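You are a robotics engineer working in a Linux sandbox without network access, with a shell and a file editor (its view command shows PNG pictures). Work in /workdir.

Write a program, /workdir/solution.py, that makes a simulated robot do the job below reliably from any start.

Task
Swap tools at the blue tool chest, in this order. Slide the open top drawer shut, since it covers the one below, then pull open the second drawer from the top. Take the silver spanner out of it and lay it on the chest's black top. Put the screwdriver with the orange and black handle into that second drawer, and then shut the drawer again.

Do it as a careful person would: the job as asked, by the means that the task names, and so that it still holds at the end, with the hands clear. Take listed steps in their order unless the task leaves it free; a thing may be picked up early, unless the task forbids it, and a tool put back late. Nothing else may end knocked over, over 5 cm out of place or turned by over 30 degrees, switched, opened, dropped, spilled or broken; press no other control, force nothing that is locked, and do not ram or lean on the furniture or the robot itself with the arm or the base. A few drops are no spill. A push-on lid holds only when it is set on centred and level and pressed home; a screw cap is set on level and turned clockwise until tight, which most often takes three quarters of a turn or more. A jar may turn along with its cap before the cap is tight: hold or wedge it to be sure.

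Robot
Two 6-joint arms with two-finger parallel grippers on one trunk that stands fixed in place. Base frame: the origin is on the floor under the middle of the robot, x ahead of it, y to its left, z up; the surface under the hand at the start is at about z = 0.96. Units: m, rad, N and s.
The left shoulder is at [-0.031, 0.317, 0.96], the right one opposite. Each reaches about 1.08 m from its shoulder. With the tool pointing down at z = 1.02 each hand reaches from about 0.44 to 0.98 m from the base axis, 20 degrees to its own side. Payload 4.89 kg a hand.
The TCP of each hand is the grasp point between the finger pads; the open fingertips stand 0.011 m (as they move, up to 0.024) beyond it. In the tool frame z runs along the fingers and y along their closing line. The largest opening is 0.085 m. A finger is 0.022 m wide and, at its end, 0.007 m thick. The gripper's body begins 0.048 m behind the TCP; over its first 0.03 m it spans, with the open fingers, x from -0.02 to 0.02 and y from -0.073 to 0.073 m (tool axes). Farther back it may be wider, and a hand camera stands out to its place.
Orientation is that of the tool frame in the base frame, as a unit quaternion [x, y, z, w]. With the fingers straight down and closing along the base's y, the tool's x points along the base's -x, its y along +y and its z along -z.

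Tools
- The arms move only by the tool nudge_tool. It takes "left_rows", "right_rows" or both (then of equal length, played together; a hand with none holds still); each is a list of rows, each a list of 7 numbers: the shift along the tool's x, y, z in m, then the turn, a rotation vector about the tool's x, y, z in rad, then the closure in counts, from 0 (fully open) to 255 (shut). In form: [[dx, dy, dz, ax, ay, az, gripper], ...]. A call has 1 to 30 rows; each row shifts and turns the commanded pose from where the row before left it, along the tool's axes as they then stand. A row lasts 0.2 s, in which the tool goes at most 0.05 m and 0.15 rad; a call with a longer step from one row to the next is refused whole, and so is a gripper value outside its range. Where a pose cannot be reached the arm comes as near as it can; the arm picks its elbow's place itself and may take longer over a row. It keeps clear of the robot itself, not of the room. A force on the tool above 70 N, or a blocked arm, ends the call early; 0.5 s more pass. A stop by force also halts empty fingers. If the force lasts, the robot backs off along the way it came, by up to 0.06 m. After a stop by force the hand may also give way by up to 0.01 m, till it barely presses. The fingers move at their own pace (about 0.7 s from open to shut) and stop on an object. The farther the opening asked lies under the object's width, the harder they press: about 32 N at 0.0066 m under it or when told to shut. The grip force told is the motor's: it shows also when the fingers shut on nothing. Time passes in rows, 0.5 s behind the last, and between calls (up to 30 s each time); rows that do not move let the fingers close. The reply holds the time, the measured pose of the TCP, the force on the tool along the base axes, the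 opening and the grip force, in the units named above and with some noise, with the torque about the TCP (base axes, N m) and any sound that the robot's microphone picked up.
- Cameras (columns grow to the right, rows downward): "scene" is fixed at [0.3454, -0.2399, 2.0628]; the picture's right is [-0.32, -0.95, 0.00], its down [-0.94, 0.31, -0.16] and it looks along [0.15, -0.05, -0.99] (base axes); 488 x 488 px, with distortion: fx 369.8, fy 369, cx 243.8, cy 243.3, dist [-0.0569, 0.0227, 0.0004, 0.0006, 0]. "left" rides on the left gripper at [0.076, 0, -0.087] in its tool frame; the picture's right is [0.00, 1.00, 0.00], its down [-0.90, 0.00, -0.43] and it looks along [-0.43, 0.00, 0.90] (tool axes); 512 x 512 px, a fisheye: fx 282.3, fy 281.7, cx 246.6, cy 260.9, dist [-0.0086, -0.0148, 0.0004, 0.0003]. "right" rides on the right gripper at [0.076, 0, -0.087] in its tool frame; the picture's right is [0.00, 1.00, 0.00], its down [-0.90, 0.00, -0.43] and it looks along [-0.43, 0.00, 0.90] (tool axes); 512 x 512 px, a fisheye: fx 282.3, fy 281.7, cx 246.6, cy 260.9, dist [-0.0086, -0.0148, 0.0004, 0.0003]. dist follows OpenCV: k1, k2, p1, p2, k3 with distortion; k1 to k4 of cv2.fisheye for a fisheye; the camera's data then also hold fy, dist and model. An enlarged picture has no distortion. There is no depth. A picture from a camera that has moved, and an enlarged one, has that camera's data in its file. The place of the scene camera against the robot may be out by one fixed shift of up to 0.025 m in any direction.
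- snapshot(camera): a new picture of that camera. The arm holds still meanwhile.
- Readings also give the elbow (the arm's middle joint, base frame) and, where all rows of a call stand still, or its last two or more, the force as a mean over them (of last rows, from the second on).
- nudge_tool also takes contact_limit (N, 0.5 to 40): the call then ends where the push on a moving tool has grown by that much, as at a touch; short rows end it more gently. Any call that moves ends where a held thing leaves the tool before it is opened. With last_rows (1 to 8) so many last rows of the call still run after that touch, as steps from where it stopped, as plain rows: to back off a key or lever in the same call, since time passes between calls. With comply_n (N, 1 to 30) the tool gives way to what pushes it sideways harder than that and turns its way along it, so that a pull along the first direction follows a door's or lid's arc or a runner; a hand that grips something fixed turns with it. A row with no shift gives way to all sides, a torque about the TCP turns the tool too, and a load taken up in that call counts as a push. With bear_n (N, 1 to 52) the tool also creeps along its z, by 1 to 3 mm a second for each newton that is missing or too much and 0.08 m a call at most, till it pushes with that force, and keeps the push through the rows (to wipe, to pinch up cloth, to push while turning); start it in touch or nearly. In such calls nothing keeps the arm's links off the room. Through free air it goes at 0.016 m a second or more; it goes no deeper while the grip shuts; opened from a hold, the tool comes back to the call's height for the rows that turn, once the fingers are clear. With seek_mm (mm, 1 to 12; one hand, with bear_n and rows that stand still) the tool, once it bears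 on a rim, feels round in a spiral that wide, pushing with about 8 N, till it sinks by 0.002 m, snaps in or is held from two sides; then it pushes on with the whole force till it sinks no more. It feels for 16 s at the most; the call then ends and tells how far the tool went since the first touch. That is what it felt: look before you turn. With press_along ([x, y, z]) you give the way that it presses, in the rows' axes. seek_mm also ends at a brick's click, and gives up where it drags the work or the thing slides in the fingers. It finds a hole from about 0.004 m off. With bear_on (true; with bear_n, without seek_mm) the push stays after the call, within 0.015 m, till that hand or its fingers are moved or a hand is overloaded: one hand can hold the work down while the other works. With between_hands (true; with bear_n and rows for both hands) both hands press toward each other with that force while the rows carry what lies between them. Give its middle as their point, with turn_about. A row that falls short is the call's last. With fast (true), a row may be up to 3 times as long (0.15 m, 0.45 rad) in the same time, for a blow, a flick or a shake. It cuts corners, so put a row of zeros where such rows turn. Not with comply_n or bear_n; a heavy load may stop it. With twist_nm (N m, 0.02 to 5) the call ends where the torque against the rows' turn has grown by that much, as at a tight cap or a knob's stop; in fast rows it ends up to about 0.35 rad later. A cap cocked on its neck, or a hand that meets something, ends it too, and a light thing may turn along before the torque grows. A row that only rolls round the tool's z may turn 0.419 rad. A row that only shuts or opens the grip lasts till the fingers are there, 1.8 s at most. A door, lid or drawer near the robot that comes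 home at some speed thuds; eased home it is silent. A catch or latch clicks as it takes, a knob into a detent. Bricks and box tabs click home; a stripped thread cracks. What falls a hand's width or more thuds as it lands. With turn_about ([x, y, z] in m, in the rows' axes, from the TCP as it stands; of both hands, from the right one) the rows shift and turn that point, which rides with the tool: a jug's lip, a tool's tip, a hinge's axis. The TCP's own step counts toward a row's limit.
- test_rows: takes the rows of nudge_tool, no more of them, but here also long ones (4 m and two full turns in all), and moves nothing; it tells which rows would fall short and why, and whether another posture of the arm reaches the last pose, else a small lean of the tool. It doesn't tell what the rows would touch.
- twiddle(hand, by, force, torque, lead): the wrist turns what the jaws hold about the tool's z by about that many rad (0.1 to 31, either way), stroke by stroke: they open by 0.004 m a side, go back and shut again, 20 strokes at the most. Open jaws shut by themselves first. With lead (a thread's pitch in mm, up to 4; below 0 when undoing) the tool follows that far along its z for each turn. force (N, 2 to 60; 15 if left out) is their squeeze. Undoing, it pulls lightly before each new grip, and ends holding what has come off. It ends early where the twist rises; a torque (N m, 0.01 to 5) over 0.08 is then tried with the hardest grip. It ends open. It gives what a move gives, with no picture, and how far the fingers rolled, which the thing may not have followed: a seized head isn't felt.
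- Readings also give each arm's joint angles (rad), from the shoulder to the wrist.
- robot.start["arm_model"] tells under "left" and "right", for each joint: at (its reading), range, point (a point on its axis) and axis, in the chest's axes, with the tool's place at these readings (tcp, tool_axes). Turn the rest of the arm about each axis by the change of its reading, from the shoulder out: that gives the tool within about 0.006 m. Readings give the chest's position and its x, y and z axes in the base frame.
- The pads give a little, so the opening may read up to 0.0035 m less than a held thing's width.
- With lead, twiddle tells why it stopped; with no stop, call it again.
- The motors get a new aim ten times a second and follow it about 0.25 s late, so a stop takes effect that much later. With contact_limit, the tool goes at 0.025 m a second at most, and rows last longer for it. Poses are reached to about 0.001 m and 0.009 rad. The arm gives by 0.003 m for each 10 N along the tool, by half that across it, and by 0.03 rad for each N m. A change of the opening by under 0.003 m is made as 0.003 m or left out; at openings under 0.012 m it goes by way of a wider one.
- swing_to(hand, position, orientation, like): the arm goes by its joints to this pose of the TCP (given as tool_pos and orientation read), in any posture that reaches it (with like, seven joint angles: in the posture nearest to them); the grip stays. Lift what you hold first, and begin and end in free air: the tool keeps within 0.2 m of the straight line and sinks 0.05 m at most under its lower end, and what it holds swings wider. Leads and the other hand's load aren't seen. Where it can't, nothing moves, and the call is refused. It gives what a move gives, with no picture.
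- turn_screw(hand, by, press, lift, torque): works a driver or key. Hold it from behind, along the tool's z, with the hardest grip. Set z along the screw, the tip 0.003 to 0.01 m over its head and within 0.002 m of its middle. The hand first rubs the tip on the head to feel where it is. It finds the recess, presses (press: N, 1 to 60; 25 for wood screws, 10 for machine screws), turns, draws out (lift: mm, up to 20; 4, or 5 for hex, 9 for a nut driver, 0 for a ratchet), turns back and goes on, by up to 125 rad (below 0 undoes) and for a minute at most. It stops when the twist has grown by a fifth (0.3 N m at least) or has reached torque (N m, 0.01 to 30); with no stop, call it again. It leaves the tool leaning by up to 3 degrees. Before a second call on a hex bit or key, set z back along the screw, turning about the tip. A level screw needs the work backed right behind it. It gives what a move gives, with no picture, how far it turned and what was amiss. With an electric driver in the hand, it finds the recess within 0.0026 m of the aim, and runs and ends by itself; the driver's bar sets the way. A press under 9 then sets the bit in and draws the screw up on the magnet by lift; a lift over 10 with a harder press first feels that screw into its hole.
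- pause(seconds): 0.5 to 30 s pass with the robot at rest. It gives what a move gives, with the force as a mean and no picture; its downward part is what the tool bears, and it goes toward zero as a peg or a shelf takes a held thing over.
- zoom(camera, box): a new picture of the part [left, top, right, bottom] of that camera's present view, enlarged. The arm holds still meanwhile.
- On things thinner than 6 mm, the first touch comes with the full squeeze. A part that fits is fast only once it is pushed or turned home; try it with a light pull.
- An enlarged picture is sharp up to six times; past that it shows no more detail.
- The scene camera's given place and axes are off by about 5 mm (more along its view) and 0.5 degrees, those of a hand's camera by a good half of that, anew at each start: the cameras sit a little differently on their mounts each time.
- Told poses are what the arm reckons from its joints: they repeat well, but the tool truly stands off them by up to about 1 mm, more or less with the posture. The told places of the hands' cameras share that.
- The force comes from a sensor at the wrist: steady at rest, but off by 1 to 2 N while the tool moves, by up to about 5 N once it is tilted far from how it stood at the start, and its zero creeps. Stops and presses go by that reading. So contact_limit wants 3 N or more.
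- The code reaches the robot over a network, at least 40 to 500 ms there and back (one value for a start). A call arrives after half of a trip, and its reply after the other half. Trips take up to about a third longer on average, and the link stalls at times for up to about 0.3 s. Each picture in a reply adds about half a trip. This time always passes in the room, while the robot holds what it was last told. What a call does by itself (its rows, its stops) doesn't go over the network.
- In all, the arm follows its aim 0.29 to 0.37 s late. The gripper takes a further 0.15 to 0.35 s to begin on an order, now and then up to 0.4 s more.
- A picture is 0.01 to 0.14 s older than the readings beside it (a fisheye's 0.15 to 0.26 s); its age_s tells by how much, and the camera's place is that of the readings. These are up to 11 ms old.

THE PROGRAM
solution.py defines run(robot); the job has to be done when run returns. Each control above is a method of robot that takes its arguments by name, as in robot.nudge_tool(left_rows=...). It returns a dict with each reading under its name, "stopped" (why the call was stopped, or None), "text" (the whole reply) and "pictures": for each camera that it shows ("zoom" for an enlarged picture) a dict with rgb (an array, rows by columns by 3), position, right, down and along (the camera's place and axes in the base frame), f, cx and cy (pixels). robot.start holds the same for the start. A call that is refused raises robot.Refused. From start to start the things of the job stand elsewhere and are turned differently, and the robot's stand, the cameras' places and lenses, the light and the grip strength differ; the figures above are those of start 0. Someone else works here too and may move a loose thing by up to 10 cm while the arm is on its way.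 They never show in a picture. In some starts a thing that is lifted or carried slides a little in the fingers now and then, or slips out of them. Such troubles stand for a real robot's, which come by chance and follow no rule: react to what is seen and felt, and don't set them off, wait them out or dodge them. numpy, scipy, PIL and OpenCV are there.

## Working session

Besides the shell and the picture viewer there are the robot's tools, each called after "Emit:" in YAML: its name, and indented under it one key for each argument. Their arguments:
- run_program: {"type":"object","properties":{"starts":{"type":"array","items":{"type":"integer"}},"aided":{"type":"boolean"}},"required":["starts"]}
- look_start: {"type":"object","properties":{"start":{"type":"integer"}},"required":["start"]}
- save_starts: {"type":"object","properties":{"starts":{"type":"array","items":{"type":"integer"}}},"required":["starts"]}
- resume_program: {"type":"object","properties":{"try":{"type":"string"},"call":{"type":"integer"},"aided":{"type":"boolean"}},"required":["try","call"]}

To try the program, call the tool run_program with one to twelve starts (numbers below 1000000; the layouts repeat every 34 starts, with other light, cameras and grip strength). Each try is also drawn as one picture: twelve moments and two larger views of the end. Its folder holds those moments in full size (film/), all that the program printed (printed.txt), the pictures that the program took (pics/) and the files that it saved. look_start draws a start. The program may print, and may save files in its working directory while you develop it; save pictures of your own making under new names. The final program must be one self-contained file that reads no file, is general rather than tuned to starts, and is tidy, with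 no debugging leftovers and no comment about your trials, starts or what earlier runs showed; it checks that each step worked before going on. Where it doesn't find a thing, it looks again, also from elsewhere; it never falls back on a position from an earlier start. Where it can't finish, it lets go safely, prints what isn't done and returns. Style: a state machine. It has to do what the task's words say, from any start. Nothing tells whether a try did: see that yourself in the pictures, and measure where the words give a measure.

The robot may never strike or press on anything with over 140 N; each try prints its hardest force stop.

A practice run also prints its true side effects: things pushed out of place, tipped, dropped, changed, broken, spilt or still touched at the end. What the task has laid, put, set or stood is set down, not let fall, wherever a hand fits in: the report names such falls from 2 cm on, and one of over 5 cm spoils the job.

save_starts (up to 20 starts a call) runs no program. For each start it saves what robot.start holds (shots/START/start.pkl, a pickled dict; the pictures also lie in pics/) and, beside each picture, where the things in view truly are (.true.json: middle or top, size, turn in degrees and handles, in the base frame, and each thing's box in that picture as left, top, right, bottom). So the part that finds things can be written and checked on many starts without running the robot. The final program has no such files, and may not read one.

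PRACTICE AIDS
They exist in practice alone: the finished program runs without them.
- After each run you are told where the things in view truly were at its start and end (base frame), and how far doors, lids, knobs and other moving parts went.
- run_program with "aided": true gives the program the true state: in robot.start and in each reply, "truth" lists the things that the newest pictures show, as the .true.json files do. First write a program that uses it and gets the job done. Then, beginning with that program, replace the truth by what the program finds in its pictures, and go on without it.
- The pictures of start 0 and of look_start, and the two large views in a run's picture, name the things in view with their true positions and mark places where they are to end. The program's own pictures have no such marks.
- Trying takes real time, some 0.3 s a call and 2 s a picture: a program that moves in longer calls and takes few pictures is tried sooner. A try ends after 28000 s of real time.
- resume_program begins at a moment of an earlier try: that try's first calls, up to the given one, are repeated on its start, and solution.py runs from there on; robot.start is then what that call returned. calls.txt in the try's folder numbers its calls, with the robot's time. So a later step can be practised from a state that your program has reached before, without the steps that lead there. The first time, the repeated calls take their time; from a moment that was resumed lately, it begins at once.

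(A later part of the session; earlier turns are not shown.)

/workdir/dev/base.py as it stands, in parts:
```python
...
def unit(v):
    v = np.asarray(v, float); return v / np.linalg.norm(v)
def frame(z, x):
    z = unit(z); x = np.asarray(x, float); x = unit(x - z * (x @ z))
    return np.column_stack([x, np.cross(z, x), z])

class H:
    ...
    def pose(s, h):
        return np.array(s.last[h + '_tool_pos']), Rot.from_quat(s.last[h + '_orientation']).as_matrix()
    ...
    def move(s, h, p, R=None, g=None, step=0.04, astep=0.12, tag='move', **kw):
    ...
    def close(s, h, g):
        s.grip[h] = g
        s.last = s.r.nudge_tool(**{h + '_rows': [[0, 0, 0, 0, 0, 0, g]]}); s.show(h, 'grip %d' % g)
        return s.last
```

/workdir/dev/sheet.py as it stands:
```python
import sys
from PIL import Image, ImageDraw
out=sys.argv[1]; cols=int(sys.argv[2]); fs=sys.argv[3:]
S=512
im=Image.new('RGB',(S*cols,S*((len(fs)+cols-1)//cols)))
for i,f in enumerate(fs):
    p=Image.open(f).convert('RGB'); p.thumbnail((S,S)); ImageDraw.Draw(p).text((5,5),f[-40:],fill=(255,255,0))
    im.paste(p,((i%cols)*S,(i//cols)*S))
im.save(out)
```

View /tmp/a.png

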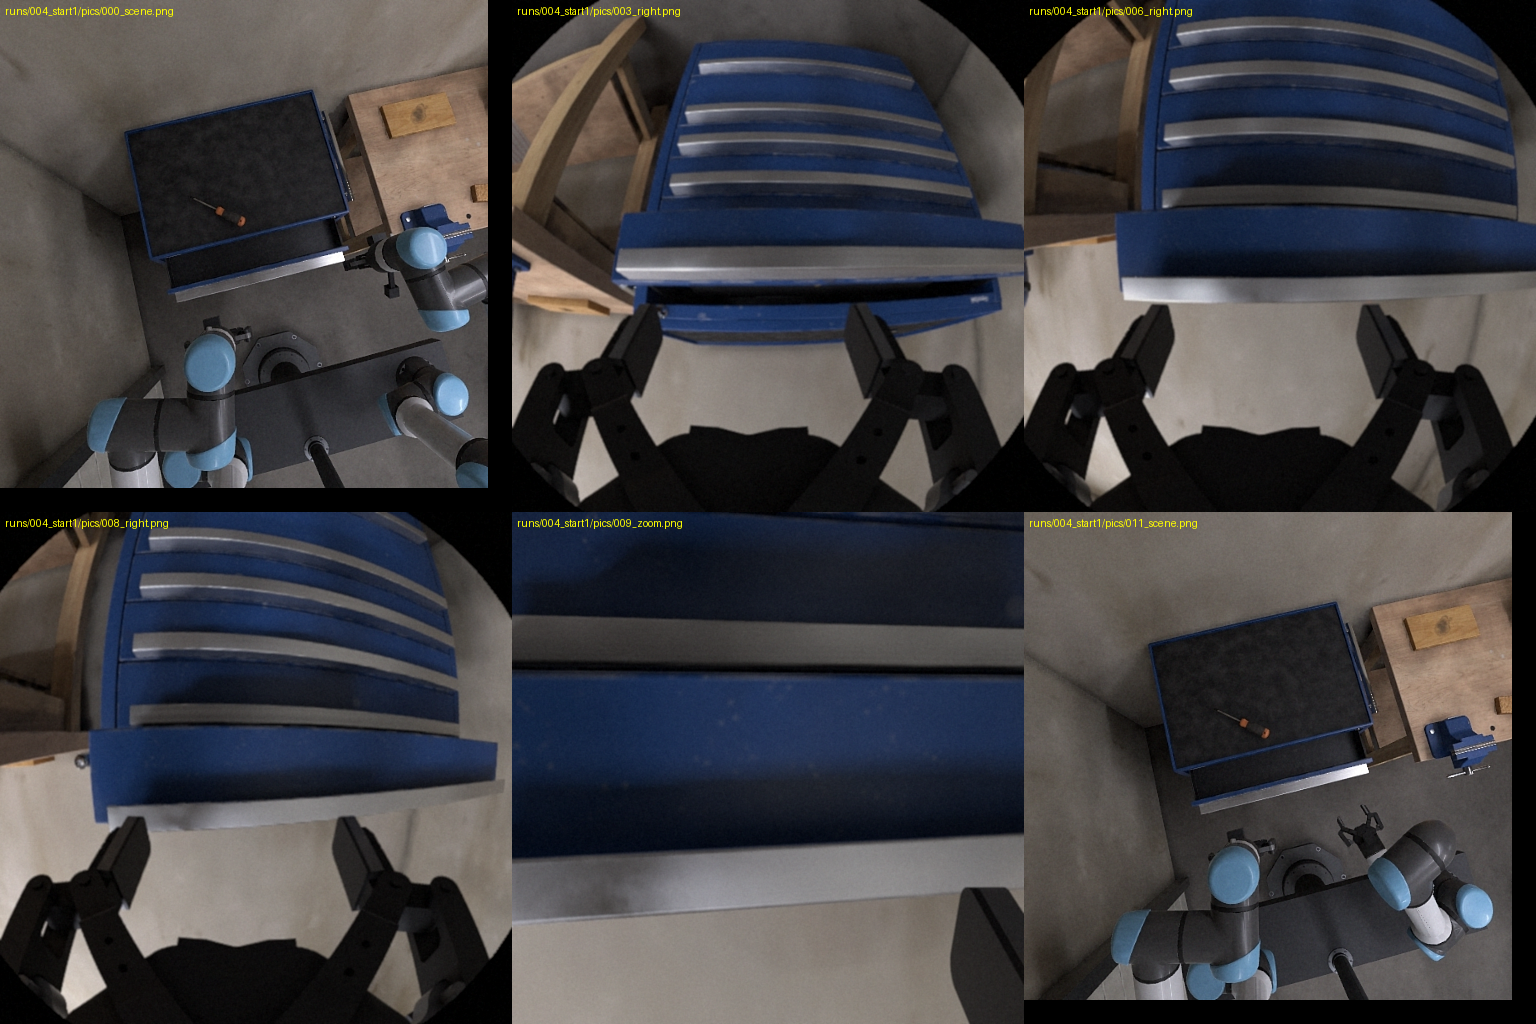

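View /workdir/runs/004_start1/film.png

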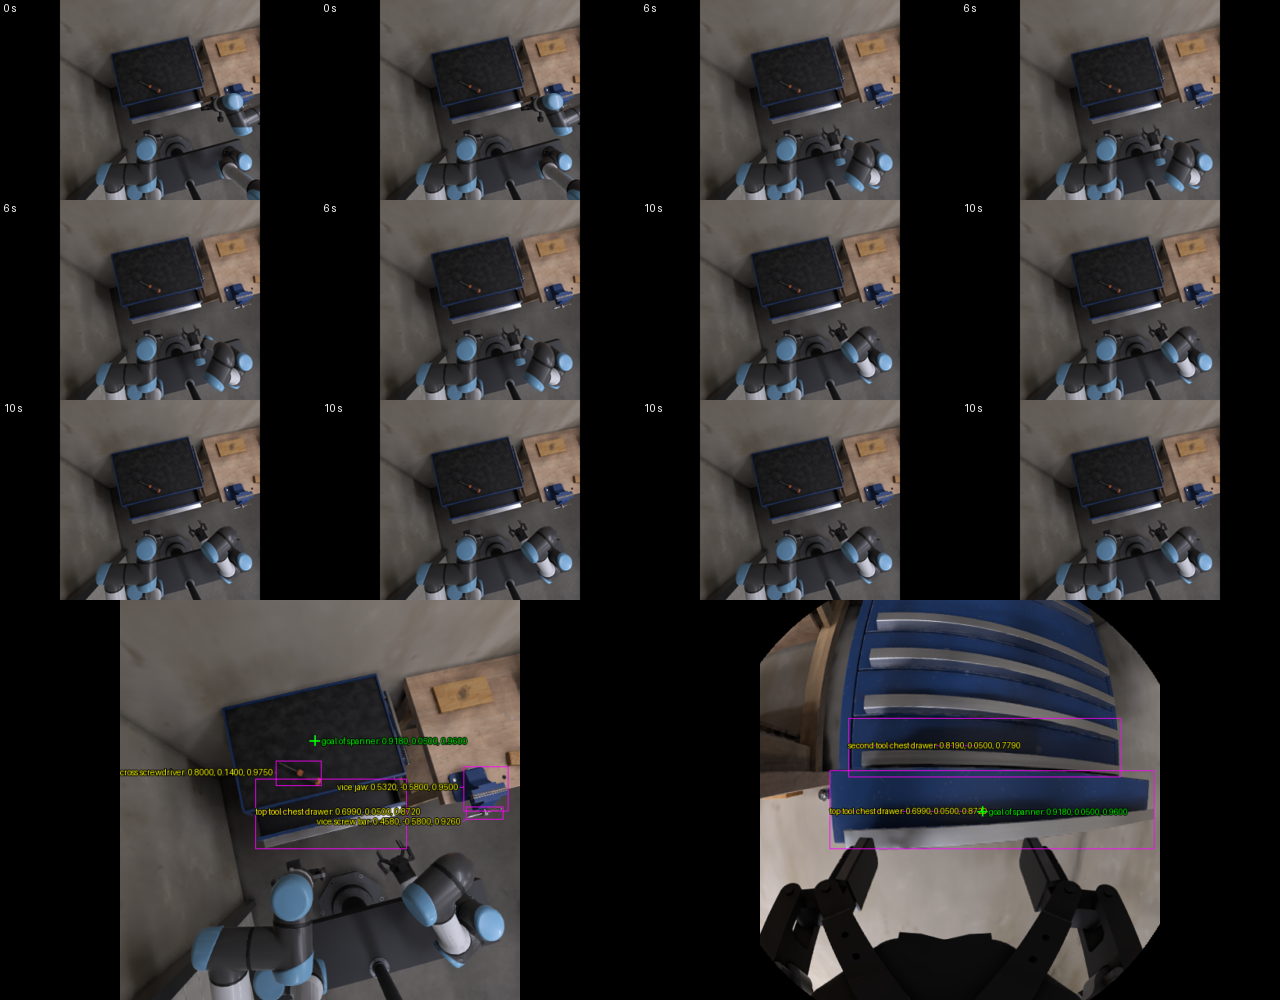

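```bash
cd /workdir/dev; cat > kin.py <<'EOF'
import numpy as np, pickle
from scipy.spatial.transform import Rotation as Rot
from base import *
d=pickle.load(open('/workdir/shots/1/start.pkl','rb'))
class Kin:
    def __init__(s, start, side):
        m=start['arm_model'][side]; k=[0,1,3,4,5,6]
        o=np.array(start['chest position'])
        s.P=np.array(m['point'])[k]+o; s.A=np.array([unit(m['axis'][i]) for i in k]); s.at=np.array(m['at'])[k]
        s.lim=np.array(m['range'])[k]; s.tcp=np.array(m['tcp'])+o; s.R=np.array(m['tool_axes']).T
        s.R=Rot.from_matrix(s.R).as_matrix()
    def fk(s,q):
        R=np.eye(3); t=np.zeros(3); P=[];A=[]
        for i in range(6):
            p=R@s.P[i]+t; a=R@s.A[i]; P.append(p);A.append(a)
            D=Rot.from_rotvec(a*(q[i]-s.at[i])).as_matrix()
            R=D@R; t=D@(t-p)+p
        return R@s.tcp+t, R@s.R, np.array(P), np.array(A)
    def ik(s,p,R,q):
        q=np.array(q,float)
        for it in range(60):
            t,Rt,P,A=s.fk(q)
            e=np.r_[p-t,Rot.from_matrix(R@Rt.T).as_rotvec()]
            if np.abs(e).max()<1e-4: break
            J=np.vstack([np.cross(A,t-P).T,A.T])
            dq=J.T@np.linalg.solve(J@J.T+1e-4*np.eye(6),e)
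            q+=dq*min(1,0.3/np.abs(dq).max())
        ok=np.abs(e).max()<1e-3
        return q,ok,min((q-s.lim[:,0]).min(),(s.lim[:,1]-q).min())
K={h:Kin(d,h) for h in ('left','right')}
if __name__=='__main__':
    np.set_printoptions(precision=3,suppress=True)
    k=K['right']
    print(k.ik(np.array([0.4,-0.1,0.9]),frame([1,0,-0.3],[0,0,-1]),k.at))
    for p,z,x in [([0.50,-0.33,1.0],[0,1,-1],[0,-1,0]),([0.52,-0.31,0.97],[0,1,-0.7],[0,-1,0]),([0.50,-0.31,0.95],[0.3,1,-0.7],[0,-1,0]),([0.47,-0.29,0.93],[0.3,1,-0.5],[0,-1,0])]:
        R=frame(z,x);q,ok,m=k.ik(np.array(p),R,k.at); print(q,ok,m,'cam',p+R@[0.076,0,-0.087], R@[-0.43,0,0.9]); print(k.fk(q)[2])
EOF
python3 kin.py
```

```text
(array([0.837, 0.755, 2.443, 4.348, 2.362, 0.308]), np.True_, np.float64(0.4171540179918871))
[-0.487 -0.038  2.061  1.585  0.896 -2.213] True 0.8013145617016764 cam [ 0.5   -0.445  1.008] [ 0.     0.94  -0.332]
[[ 0.06  -0.42   0.96 ]
 [ 0.124 -0.298  0.96 ]
 [ 0.049 -0.406  1.385]
 [ 0.361 -0.571  1.214]
 [ 0.42  -0.459  1.214]
 [ 0.5   -0.431  1.1  ]]
[-0.48   0.096  2.069  1.581  0.757 -2.308] True 0.74629124908222 cam [ 0.52  -0.425  0.958] [ 0.     0.984 -0.164]
[[ 0.06  -0.42   0.96 ]
 [ 0.124 -0.298  0.96 ]
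 [ 0.099 -0.432  1.383]
 [ 0.387 -0.583  1.164]
 [ 0.446 -0.47   1.164]
 [ 0.52  -0.426  1.051]]
[-0.563 -0.038  2.344  1.926  0.643 -2.528] True 0.518537938925085 cam [ 0.503 -0.425  0.943] [ 0.08   0.977 -0.187]
[[ 0.06  -0.42   0.96 ]
 [ 0.134 -0.303  0.96 ]
 [ 0.05  -0.405  1.385]
 [ 0.296 -0.561  1.122]
 [ 0.364 -0.453  1.122]
 [ 0.466 -0.423  1.029]]
[-0.61  -0.026  2.451  1.846  0.542 -2.83 ] True 0.22443637227297186 cam [ 0.481 -0.403  0.911] [ 0.042  0.994 -0.07 ]
[[ 0.06  -0.42   0.96 ]
 [ 0.139 -0.307  0.96 ]
 [ 0.055 -0.408  1.385]
 [ 0.266 -0.555  1.089]
 [ 0.339 -0.451  1.089]
 [ 0.433 -0.413  0.991]]
```

```bash
cd /workdir/dev; cat >> base.py <<'EOF'

def project(pic, P):
    P = np.atleast_2d(np.asarray(P, float)) - pic['position']
    x, y, z = P @ pic['right'], P @ pic['down'], P @ pic['along']
    d = pic.get('dist')
    if d is None:
        u, v = x / z, y / z
    elif pic['model'] == 'fisheye':
        r = np.hypot(x, y) + 1e-12; t = np.arctan2(r, z); t2 = t * t
        k = t * (1 + t2 * (d[0] + t2 * (d[1] + t2 * (d[2] + t2 * d[3])))) / r
        u, v = x * k, y * k
    else:
        a, b = x / z, y / z; r2 = a * a + b * b; k = 1 + r2 * (d[0] + r2 * (d[1] + r2 * d[4]))
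        u = a * k + 2 * d[2] * a * b + d[3] * (r2 + 2 * a * a); v = b * k + d[2] * (r2 + 2 * b * b) + 2 * d[3] * a * b
    return np.column_stack([pic['cx'] + pic['f'] * u, pic['cy'] + pic.get('fy', pic['f']) * v])
def zoom_at(robot, cam, P, half):
    pic = robot.snapshot(camera=cam)['pictures'][cam]
    u, v = project(pic, P)[0]
    return robot.zoom(camera=cam, box=[int(u - half), int(v - half), int(u + half), int(v + half)])
EOF
cat > e2.py <<'EOF'
def run(robot):
    h = H(robot)
    h.move('right', [0.50, -0.33, 1.1], frame([0, 1, -1], [0, -1, 0]))
    h.move('right', [0.52, -0.31, 0.97], frame([0, 1, -0.7], [0, -1, 0]))
    zoom_at(robot, 'right', [0.545, -0.235, 0.912], 60)
    h.move('right', [0.50, -0.31, 0.945], frame([0.3, 1, -0.7], [0, -1, 0]))
    zoom_at(robot, 'right', [0.545, -0.235, 0.912], 60)
    h.move('right', [0.47, -0.29, 0.92], frame([0.3, 1, -0.5], [0, -1, 0]))
    zoom_at(robot, 'right', [0.545, -0.235, 0.912], 60)
    zoom_at(robot, 'right', [0.665, -0.235, 0.82], 60)
    h.move('right', [0.45, -0.25, 1.05], frame([0, 0, -1], [-1, 0, 0]), g=255)
    h.move('right', [0.47, 0.0, 1.0], frame([0.5, 0, -1], [-1, 0, 0]))
    h.move('right', [0.49, 0.0, 0.915])
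    r = h.move('right', [0.56, 0.0, 0.915], contact_limit=3, step=0.005); print(r['text'], r['truth'])
    for i in range(8):
        p, R = h.pose('right')
        r = h.move('right', [p[0] + 0.02, 0.0, 0.915], contact_limit=30, step=0.005); print(r['text'].split('clock')[0], r['truth'][0])
        if r['stopped']: print(r['text']); break
    p, R = h.pose('right')
    h.move('right', [p[0] - 0.1, 0.0, 0.915])
    robot.snapshot(camera='right')
EOF
cat base.py e2.py > ../solution.py
```

```text
(no output)
```

Emit:
run_program:
  starts: [1]
  aided: true

```text
start 1: the program ran to its end; ended at 37 s after 25 calls; force stops 0; side effects: none; picture: runs/005_start1/film.png
truly, at the start (base frame, m): top tool chest drawer middle [0.699, 0.05, 0.872], slid to 0.12 (shut 0.0, open 0.375); tool chest top top [0.918, 0.05, 0.96], turned -90.0 degrees; cross screwdriver middle [0.8, 0.14, 0.975], turned 50.0 degrees; vice jaw middle [0.532, -0.58, 0.95], slid to -0.0 (shut 0.0, open 0.08)
truly, at the end (base frame, m): top tool chest drawer middle [0.819, 0.05, 0.872], slid to -0.0 (shut 0.0, open 0.375); second tool chest drawer middle [0.819, 0.05, 0.779], slid to 0.0 (shut 0.0, open 0.375); tool chest top top [0.918, 0.05, 0.96], turned -90.0 degrees; cross screwdriver middle [0.8, 0.14, 0.975], turned 50.0 degrees; third tool chest drawer middle [0.819, 0.05, 0.685], slid to 0.0 (shut 0.0, open 0.375); fourth tool chest drawer middle [0.819, 0.05, 0.592], slid to 0.0 (shut 0.0, open 0.375)
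truly, parts that move: top tool chest drawer slides from 0 (shut) to 375 (open) mm: 120 at the start, -0 to 120 on the way, -0 at the end; vice jaw slides from 0 (shut) to 80 (open) mm: -0 at the start, -0 to -0 on the way, -0 at the end; vice screw bar turns from 0 (shut) to 200 (open) degrees: -0 at the start, -0 to -0 on the way, -0 at the end; second tool chest drawer slides from 0 (shut) to 375 (open) mm: 0 at the start, 0 to 0 on the way, 0 at the end; third tool chest drawer slides from 0 (shut) to 375 (open) mm: 0 at the start, 0 to 0 on the way, 0 at the end; fourth tool chest drawer slides from 0 (shut) to 375 (open) mm: 0 at the start, 0 to 0 on the way, 0 at the end
2]], 'moves': 'slides', 'axis': [-1.0, 0.0, 0.0], 'now': 0.039, 'shut_open': [0.0, 0.375]}
move ->[0.6171 0.     0.915 ] t 31.8 pos [0.6164, -0.0002, 0.915] F [-2.6, -1.0, -0.8] M [-0.19, 0.16, -0.06] w 0.0 gf 19.1 q [0.529, 0.489, 0.0, 1.751, 2.646, 1.791, 0.487] stop None
 {'name': 'top tool chest drawer', 'centre': [0.799, 0.05, 0.872], 'handles': [[0.636, 0.05, 0.912]], 'moves': 'slides', 'axis': [-1.0, 0.0, 0.0], 'now': 0.0197, 'shut_open': [0.0, 0.375]}
move ->[0.6364 0.     0.915 ] t 33.7 pos [0.6354, 0.0012, 0.9163] F [-5.3, 0.5, 0.0] M [-0.11, 0.24, -0.01] w 0.0 gf 18.7 q [0.515, 0.517, 0.0, 1.702, 2.628, 1.782, 0.471] stop None
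 {'name': 'top tool chest drawer', 'centre': [0.819, 0.05, 0.872], 'handles': [[0.656, 0.05, 0.912]], 'moves': 'slides', 'axis': [-1.0, 0.0, 0.0], 'now': -0.0, 'shut_open': [0.0, 0.375]}
move ->[0.6554 0.     0.915 ] t 35.4 pos [0.6364, 0.0011, 0.9148] F [-2.7, 1.1, 0.1] M [-0.13, 0.26, -0.04] w 0.0 gf 19.4 q [0.513, 0.52, 0.0, 1.693, 2.611, 1.78, 0.468] stop stopped in row 5 (right hand): the force on the tool changed by as much as was asked; the commanded pose now lies on the row's line, as far along as the tool got
 {'name': 'top tool chest drawer', 'centre': [0.819, 0.05, 0.872], 'handles': [[0.656, 0.05, 0.912]], 'moves': 'slides', 'axis': [-1.0, 0.0, 0.0], 'now': -0.0, 'shut_open': [0.0, 0.375]}
clock: 35.4
left_tool_pos: [0.4312, 0.1967, 1.2651]
left_orientation: [0.0, 1.0, 0.0, 0.0]
left_contact_force: [-0.1, -0.1, -0.4]
left_moment: [0.03, -0.02, -0.01]
left_gripper_width: 0.0853
left_grip_force: 0.0
left_joint angles: [0.227, -0.14, 0.0, 1.382, 1.243, 1.571, 0.227]
left_elbow: [0.001, 0.4259, 1.3809]
right_tool_pos: [0.6364, 0.0011, 0.9148]
right_orientation: [-0.002, 0.975, 0.002, 0.222]
right_contact_force: [-2.7, 1.1, 0.1]
right_moment: [-0.13, 0.26, -0.04]
right_gripper_width: 0.0
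right_grip_force: 19.4
right_joint angles: [0.513, 0.52, 0.0, 1.693, 2.611, 1.78, 0.468]
right_elbow: [0.24, -0.31, 1.329]
right joints allow a turn about the tool's z of: [2.443, -3.491]
chest position: [-0.0001, 0.0002, 0.9601]
chest axes: [[1.0, 0.0, 0.0], [0.0, 1.0, -0.0001], [0.0, 0.0001, 1.0]]
stopped in row 5 (right hand): the force on the tool changed by as much as was asked; the commanded pose now lies on the row's line, as far along as the tool got
move ->[0.5364 0.     0.915 ] t 36.8 pos [0.5374, 0.0, 0.9147] F [2.0, 0.5, -0.1] M [-0.07, 0.27, -0.01] w 0.0 gf 23.1 q [0.607, 0.38, 0.0, 1.925, 2.702, 1.826, 0.56] stop None
```

```bash
cd /workdir; grep -E '^(move|grip|stopped)' runs/005_start1/printed.txt | cut -c1-220; grep -o "'now': [-0-9.]*" runs/005_start1/printed.txt | tr '\n' ' '; python3 dev/sheet.py /tmp/a.png 3 $(ls runs/005_start1/pics/*.png | tail -9)
```

```text
move ->[ 0.5  -0.33  1.1 ] t 3.8 pos [0.5001, -0.3294, 1.1007] F [3.1, 2.2, 0.1] M [-0.22, 0.32, 0.34] w 0.0853 gf 0.0 q [-0.489, -0.12, 0.0, 1.868, 1.312, 0.89, -2.215] stop None
move ->[ 0.52 -0.31  0.97] t 5.4 pos [0.5194, -0.3097, 0.9691] F [3.4, 1.7, 0.2] M [-0.14, 0.29, 0.44] w 0.0853 gf 0.1 q [-0.478, 0.099, 0.0, 2.066, 1.578, 0.763, -2.306] stop None
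move ->[ 0.5   -0.31   0.945] t 7.9 pos [0.5002, -0.3109, 0.9456] F [4.3, 2.1, 0.0] M [-0.14, 0.38, 0.46] w 0.0853 gf 0.1 q [-0.564, -0.028, 0.0, 2.349, 1.941, 0.644, -2.534] stop None
move ->[ 0.47 -0.29  0.92] t 10.0 pos [0.4703, -0.2899, 0.9205] F [4.6, 1.9, 0.0] M [-0.09, 0.32, 0.54] w 0.0853 gf 0.0 q [-0.611, -0.002, 0.0, 2.468, 1.895, 0.538, -2.819] stop None
move ->[ 0.45 -0.25  1.05] t 16.3 pos [0.4497, -0.2501, 1.0496] F [0.4, -0.2, -0.5] M [0.03, 0.06, 0.0] w 0.0 gf 23.5 q [0.093, -0.185, 0.0, 1.977, 1.789, 1.574, 0.086] stop None
move ->[0.47 0.   1.  ] t 18.6 pos [0.4699, -0.0004, 1.0017] F [1.0, 0.8, 0.2] M [-0.12, 0.16, -0.02] w 0.0 gf 23.4 q [0.682, 0.157, 0.0, 1.943, 2.471, 1.852, 0.634] stop None
move ->[0.49  0.    0.915] t 20.1 pos [0.4911, -0.0006, 0.9148] F [1.2, 0.8, 0.0] M [-0.11, 0.19, -0.03] w 0.0 gf 23.0 q [0.656, 0.319, 0.0, 2.011, 2.71, 1.84, 0.606] stop None
move ->[0.56  0.    0.915] t 22.5 pos [0.5168, -0.0001, 0.9142] F [1.1, 0.7, -0.4] M [-0.1, 0.15, -0.01] w 0.0 gf 23.4 q [0.627, 0.353, 0.0, 1.963, 2.705, 1.829, 0.578] stop stopped in row 7 (right hand): the force on th
stopped in row 7 (right hand): the force on the tool changed by as much as was asked; the commanded pose now lies on the row's line, as far along as the tool got [{'name': 'top tool chest drawer', 'centre': [0.704, 0.05,
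move ->[0.5368 0.     0.915 ] t 24.3 pos [0.5362, -0.0001, 0.9149] F [-2.3, 0.6, -0.2] M [-0.07, 0.24, 0.01] w 0.0 gf 18.9 q [0.604, 0.377, 0.0, 1.925, 2.693, 1.817, 0.555] stop None
move ->[0.5562 0.     0.915 ] t 26.1 pos [0.5568, -0.0002, 0.9148] F [-1.8, 1.7, -0.2] M [-0.11, 0.21, 0.0] w 0.0 gf 22.6 q [0.583, 0.405, 0.0, 1.883, 2.684, 1.81, 0.536] stop None
move ->[0.5768 0.     0.915 ] t 28.0 pos [0.5764, -0.0004, 0.915] F [-2.2, 2.0, -0.4] M [-0.05, 0.18, 0.04] w 0.0 gf 19.0 q [0.564, 0.431, 0.0, 1.843, 2.674, 1.801, 0.517] stop None
move ->[0.5964 0.     0.915 ] t 29.9 pos [0.5971, -0.0003, 0.915] F [-2.1, -0.4, 0.2] M [-0.07, 0.27, 0.0] w 0.0 gf 18.8 q [0.546, 0.461, 0.0, 1.796, 2.66, 1.796, 0.501] stop None
move ->[0.6171 0.     0.915 ] t 31.8 pos [0.6164, -0.0002, 0.915] F [-2.6, -1.0, -0.8] M [-0.19, 0.16, -0.06] w 0.0 gf 19.1 q [0.529, 0.489, 0.0, 1.751, 2.646, 1.791, 0.487] stop None
move ->[0.6364 0.     0.915 ] t 33.7 pos [0.6354, 0.0012, 0.9163] F [-5.3, 0.5, 0.0] M [-0.11, 0.24, -0.01] w 0.0 gf 18.7 q [0.515, 0.517, 0.0, 1.702, 2.628, 1.782, 0.471] stop None
move ->[0.6554 0.     0.915 ] t 35.4 pos [0.6364, 0.0011, 0.9148] F [-2.7, 1.1, 0.1] M [-0.13, 0.26, -0.04] w 0.0 gf 19.4 q [0.513, 0.52, 0.0, 1.693, 2.611, 1.78, 0.468] stop stopped in row 5 (right hand): the force on t
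stopped in row 5 (right hand): the force on the tool changed by as much as was asked; the commanded pose now lies on the row's line, as far along as the tool got
move ->[0.5364 0.     0.915 ] t 36.8 pos [0.5374, 0.0, 0.9147] F [2.0, 0.5, -0.1] M [-0.07, 0.27, -0.01] w 0.0 gf 23.1 q [0.607, 0.38, 0.0, 1.925, 2.702, 1.826, 0.56] stop None
'now': 0.115 'now': 0.0 'now': 0.0 'now': 0.0 'now': 0.1001 'now': 0.0794 'now': 0.0599 'now': 0.039 'now': 0.0197 'now': -0.0 'now': -0.0 
```

View /tmp/a.png

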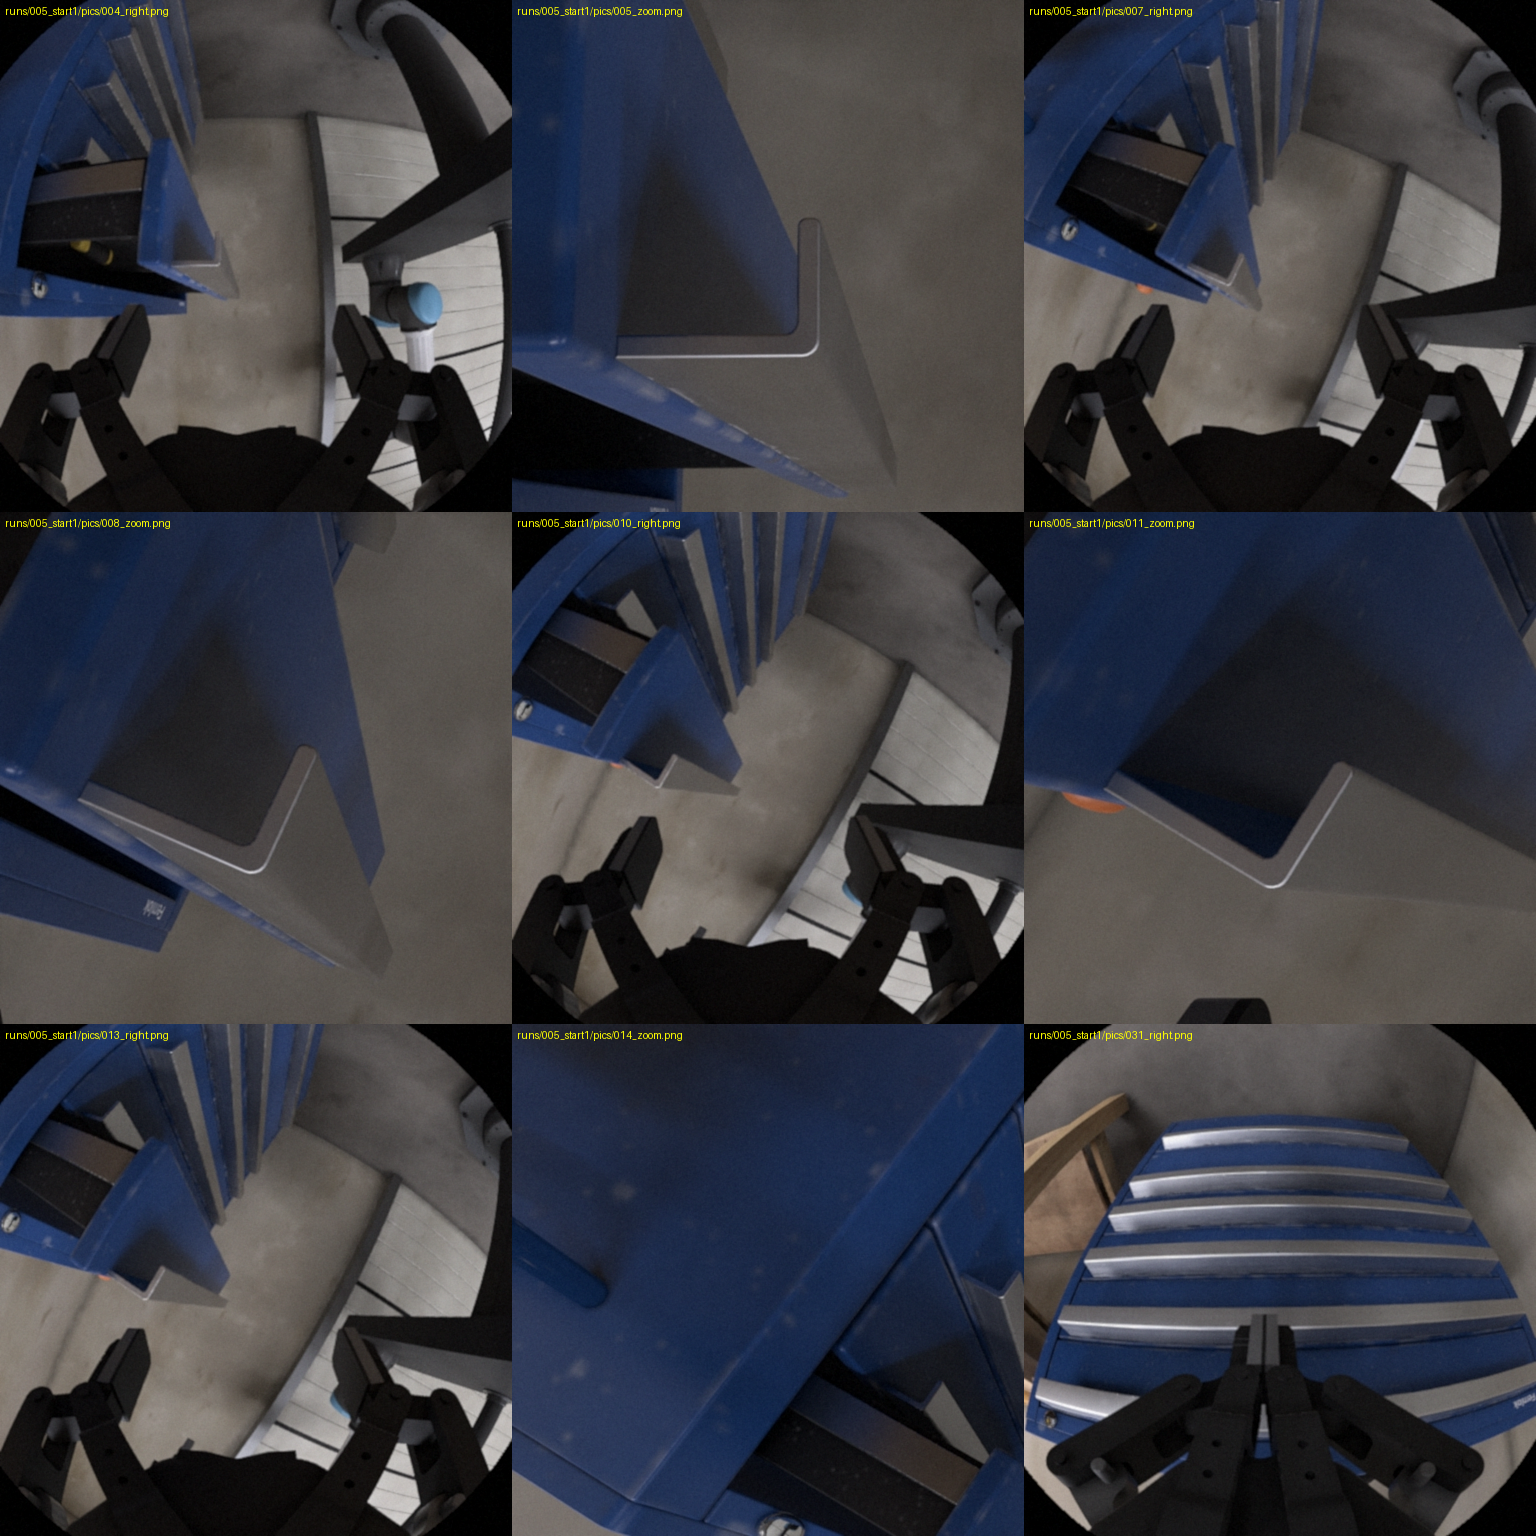

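```bash
cd /workdir/dev; cat > tri.py <<'EOF'
import json, numpy as np, cv2
from base import *
def load(f):
    p=json.load(open(f+'.json')); 
    for k in ('position','right','down','along'): p[k]=np.array(p[k])
    p['rgb']=cv2.imread(f+'.png')[:,:,::-1].copy(); return p
def ray(p,u,v):
    K=np.array([[p['f'],0,p['cx']],[0,p.get('fy',p['f']),p['cy']],[0,0,1]]); pt=np.array([[[u,v]]],float)
    if 'dist' not in p: a,b=(u-p['cx'])/p['f'],(v-p['cy'])/p['f']
    elif p['model']=='fisheye': a,b=cv2.fisheye.undistortPoints(pt,K,np.array(p['dist']))[0,0]
    else: a,b=cv2.undistortPoints(pt,K,np.array(p['dist']))[0,0]
    return unit(a*p['right']+b*p['down']+p['along'])
def tri(obs):
    A=np.zeros((3,3));b=np.zeros(3)
    for p,u,v in obs:
        d=ray(p,u,v);M=np.eye(3)-np.outer(d,d);A+=M;b+=M@p['position']
    return np.linalg.solve(A,b)
def onplane(p,u,v,ax,val):
    d=ray(p,u,v); return p['position']+d*(val-p['position'][ax])/d[ax]
np.set_printoptions(precision=4,suppress=True)
if __name__=='__main__':
    D='/workdir/runs/005_start1/pics/'
    a,b,c=[load(D+n+'_zoom') for n in ('005','008','011')]
    print('corner',tri([(a,303,352),(b,256,361),(c,249,376)]))
    print('tip',tri([(a,298,218),(b,305,233),(c,318,250)]))
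    r=tri([(a,105,357),(b,79,286),(c,81,275)]);print('root',r)
    for n,(u,v) in dict(root=(105,357),rootin=(105,336),front=(307,300),back=(286,300),tip=(298,218),top=(250,355),under=(250,335)).items(): print(n,onplane(a,u,v,1,r[1]))
    e=load(D+'004_right');f=load(D+'007_right');g=load(D+'010_right')
    print('front top corner',tri([(e,168,270),(g,597-512,757-512)]),'front bottom',tri([(e,166,139),(f,1230-1024,144),(g,678-512,627-512)]))
    # room
    s=load('/workdir/shots/1/pics/000_left')
    print('wall floor',[onplane(s,u,v,2,0) for u,v in [(870-512,112),(862-512,200),(858-512,250)]])
    s=load('/workdir/shots/2/pics/000_left')
    print('wall floor',[onplane(s,u,v,2,0) for u,v in [(1878-1536,85),(1866-1536,277),(1830-1536,277)]])
EOF
python3 tri.py
```

```text
corner [ 0.5381 -0.2425  0.9292]
tip [ 0.5393 -0.2429  0.9065]
root [ 0.5707 -0.2412  0.9296]
root [ 0.5711 -0.2412  0.9293]
rootin [ 0.5712 -0.2412  0.9258]
front [ 0.5378 -0.2412  0.9199]
back [ 0.5413 -0.2412  0.9199]
tip [ 0.5394 -0.2412  0.9058]
top [ 0.5471 -0.2412  0.9291]
under [ 0.5472 -0.2412  0.9258]
front top corner [ 0.5691 -0.2658  0.9329] front bottom [ 0.5779 -0.2612  0.8403]
wall floor [array([0.1996, 0.7341, 0.    ]), array([0.6553, 0.7212, 0.    ]), array([0.9342, 0.7342, 0.    ])]
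wall floor [array([0.263 , 0.7462, 0.    ]), array([1.2021, 0.7602, 0.    ]), array([1.2002, 0.5702, 0.    ])]
```

```bash
cd /workdir/dev; cat > e3.py <<'EOF'
def run(robot):
    h = H(robot); h.grip['right'] = 255
    def tr(r): print('   ', r['text'].split('clock')[0][:200], [(t['name'][:6], t.get('now')) for t in r['truth'] if 'drawer' in t['name']], [l for l in r['text'].split('\n') if 'ound' in l or 'hear' in l])
    R = frame([1, 0.15, 0], [0, 1, 0])
    h.move('right', [0.57, 0.08, 0.86], frame([1, 0.15, -0.7], [0, 1, 0]), g=90)
    h.move('right', [0.60, 0.08, 0.823], R)
    robot.snapshot(camera='right')
    tr(h.move('right', [0.66, 0.08, 0.823], R, contact_limit=5, step=0.01))
    tr(h.close('right', 255))
    robot.snapshot(camera='right')
    for x in (0.658, 0.656, 0.654, 0.65, 0.64, 0.62, 0.58, 0.55):
        tr(h.move('right', [x, 0.08, 0.823], R, step=0.005))
    tr(h.close('right', 90))
    h.move('right', [0.51, 0.08, 0.823], R)
    h.move('right', [0.51, 0.08, 0.90], R)
    D = frame([0, 0, -1], [-1, 0, 0])
    h.move('right', [0.58, 0.0, 0.95], D, g=0)
    robot.snapshot(camera='right')
    h.move('right', [0.60, 0.0, 0.90], frame([0.3, 0, -1], [-1, 0, 0]), g=255)
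    tr(h.move('right', [0.612, 0.0, 0.845], contact_limit=5, step=0.01))
    for x in (0.60, 0.58, 0.5, 0.42, 0.36):
        tr(h.move('right', [x, 0.0, 0.845], contact_limit=25, step=0.01))
    h.move('right', [0.37, 0.0, 0.845])
    h.move('right', [0.37, 0.0, 0.95])
    h.move('right', [0.48, 0.05, 1.0], D, g=0)
    r = robot.snapshot(camera='right'); print(r['truth'])
    r = robot.snapshot(camera='scene'); print(r['truth'])
EOF
cat base.py e3.py > ../solution.py; cat ../runs/005_start1/calls.txt | tail -3
python3 - <<'EOF'
from kin import *
np.set_printoptions(precision=3,suppress=True)
k=K['right'];q=k.at
for p,z,x in [([0.57,0.08,0.86],[1,.15,-.7],[0,1,0]),([0.6,0.08,0.823],[1,.15,0],[0,1,0]),([0.51,0.08,0.823],[1,.15,0],[0,1,0]),([0.36,0.0,0.845],[.3,0,-1],[-1,0,0])]:
    q,ok,m=k.ik(np.array(p),frame(z,x),q);print(q,ok,m);print(k.fk(q)[2][2:])
EOF
```

```text
23 35.4 s nudge_tool
24 36.8 s nudge_tool
25 37.1 s snapshot
[0.744 0.771 1.868 3.514 2.05  2.024] True 0.917327049223096
[[ 0.273 -0.214  1.265]
 [ 0.412 -0.086  0.921]
 [ 0.326  0.007  0.921]
 [ 0.454  0.063  0.941]]
[0.751 1.255 1.542 4.368 2.173 1.571] True 0.3969039948725319
[[ 0.35  -0.139  1.092]
 [ 0.447 -0.049  0.723]
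 [ 0.361  0.044  0.723]
 [ 0.459  0.059  0.823]]
[0.879 1.225 1.68  4.476 2.3   1.571] True 0.2887764037891625
[[ 0.31  -0.108  1.104]
 [ 0.368 -0.037  0.723]
 [ 0.271  0.044  0.723]
 [ 0.369  0.059  0.823]]
[0.785 0.294 2.192 2.695 1.775 0.764] True 0.6700462109139198
[[ 0.142 -0.328  1.367]
 [ 0.311 -0.159  1.056]
 [ 0.221 -0.069  1.056]
 [ 0.319 -0.     0.981]]
```

Emit:
resume_program:
  try: "runs/005_start1"
  call: 25
  aided: true

```text
start 1: the program ran to its end; ended at 95 s after 31 calls; force stops 0; side effects: none; picture: runs/006_start1/film.png
truly, at the start (base frame, m): top tool chest drawer middle [0.699, 0.05, 0.872], slid to 0.12 (shut 0.0, open 0.375); tool chest top top [0.918, 0.05, 0.96], turned -90.0 degrees; cross screwdriver middle [0.8, 0.14, 0.975], turned 50.0 degrees; vice jaw middle [0.532, -0.58, 0.95], slid to -0.0 (shut 0.0, open 0.08)
truly, at the end (base frame, m): top tool chest drawer middle [0.819, 0.05, 0.872], slid to -0.0 (shut 0.0, open 0.375); second tool chest drawer middle [0.465, 0.05, 0.779], slid to 0.3543 (shut 0.0, open 0.375); spanner middle [0.468, -0.112, 0.762], turned 26.0 degrees; tool chest top top [0.918, 0.05, 0.96], turned -90.0 degrees; cross screwdriver middle [0.8, 0.14, 0.975], turned 50.0 degrees; second tool chest drawer inside top [0.555, 0.05, 0.759], turned -90.0 degrees
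truly, parts that move: top tool chest drawer slides from 0 (shut) to 375 (open) mm: 120 at the start, -0 to 120 on the way, -0 at the end; vice jaw slides from 0 (shut) to 80 (open) mm: -0 at the start, -0 to -0 on the way, -0 at the end; vice screw bar turns from 0 (shut) to 200 (open) degrees: -0 at the start, -0 to -0 on the way, -0 at the end; second tool chest drawer slides from 0 (shut) to 375 (open) mm: 0 at the start, 0 to 354.3 on the way, 354.3 at the end; third tool chest drawer slides from 0 (shut) to 375 (open) mm: 0 at the start, 0 to 0 on the way, 0 at the end; fourth tool chest drawer slides from 0 (shut) to 375 (open) mm: 0 at the start, 0 to 0 on the way, 0 at the end; fifth tool chest drawer slides from 0 (shut) to 375 (open) mm: 0 at the start, 0 to 0 on the way, 0 at the end
5, 1.782, 0.77] stop None
     [('top to', -0.0), ('second', 0.3543), ('second', None)] []
move ->[0.37  0.    0.845] t 90.9 pos [0.3694, 0.0003, 0.844] F [0.9, 0.5, -0.2] M [-0.1, 0.14, -0.01] w 0.0 gf 23.7 q [0.773, 0.307, 0.0, 2.178, 2.695, 1.777, 0.754] stop None
move ->[0.37 0.   0.95] t 92.3 pos [0.3697, -0.0002, 0.9505] F [0.9, 0.3, -0.5] M [-0.05, 0.12, -0.01] w 0.0 gf 23.5 q [0.771, 0.103, 0.0, 2.068, 2.382, 1.775, 0.752] stop None
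move ->[0.48 0.05 1.  ] t 94.0 pos [0.4801, 0.0496, 1.0] F [0.0, 0.1, -0.1] M [-0.02, 0.01, 0.0] w 0.0853 gf 0.2 q [0.627, 0.342, 0.0, 1.534, 1.874, 1.571, 0.628] stop None
[{'name': 'top tool chest drawer', 'centre': [0.819, 0.05, 0.872], 'handles': [[0.656, 0.05, 0.912]], 'moves': 'slides', 'axis': [-1.0, 0.0, 0.0], 'now': -0.0, 'shut_open': [0.0, 0.375]}, {'name': 'second tool chest drawer', 'centre': [0.465, 0.05, 0.779], 'handles': [[0.302, 0.05, 0.819]], 'moves': 'slides', 'axis': [-1.0, 0.0, 0.0], 'now': 0.3543, 'shut_open': [0.0, 0.375]}, {'name': 'spanner', 'centre': [0.468, -0.112, 0.762], 'size': [0.174, 0.03, 0.009], 'yaw': 26.0, 'tilt': 1, 'foot_top_z': [0.757, 0.768], 'handles': [[0.469, -0.112, 0.762]]}, {'name': 'tool chest top', 'top': [0.918, 0.05, 0.96], 'size': [0.656, 0.436], 'yaw': -90.0}, {'name': 'cross screwdriver', 'centre': [0.8, 0.14, 0.975], 'size': [0.204, 0.034, 0.031], 'yaw': 50.0, 'tilt': 0, 'foot_top_z': [0.96, 0.991], 'handles': [[0.764, 0.097, 0.975]]}, {'name': 'second tool chest drawer inside', 'top': [0.555, 0.05, 0.759], 'size': [0.6, 0.402], 'yaw': -90.0}]
[{'name': 'top tool chest drawer', 'centre': [0.819, 0.05, 0.872], 'handles': [[0.656, 0.05, 0.912]], 'moves': 'slides', 'axis': [-1.0, 0.0, 0.0], 'now': -0.0, 'shut_open': [0.0, 0.375]}, {'name': 'second tool chest drawer', 'centre': [0.465, 0.05, 0.779], 'handles': [[0.302, 0.05, 0.819]], 'moves': 'slides', 'axis': [-1.0, 0.0, 0.0], 'now': 0.3543, 'shut_open': [0.0, 0.375]}, {'name': 'spanner', 'centre': [0.468, -0.112, 0.762], 'size': [0.174, 0.03, 0.009], 'yaw': 26.0, 'tilt': 1, 'foot_top_z': [0.757, 0.768], 'handles': [[0.469, -0.112, 0.762]]}, {'name': 'tool chest top', 'top': [0.918, 0.05, 0.96], 'size': [0.656, 0.436], 'yaw': -90.0}, {'name': 'cross screwdriver', 'centre':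 [0.8, 0.14, 0.975], 'size': [0.204, 0.034, 0.031], 'yaw': 50.0, 'tilt': 0, 'foot_top_z': [0.96, 0.991], 'handles': [[0.764, 0.097, 0.975]]}, {'name': 'second tool chest drawer inside', 'top': [0.555, 0.05, 0.759], 'size': [0.6, 0.402], 'yaw': -90.0}]
```

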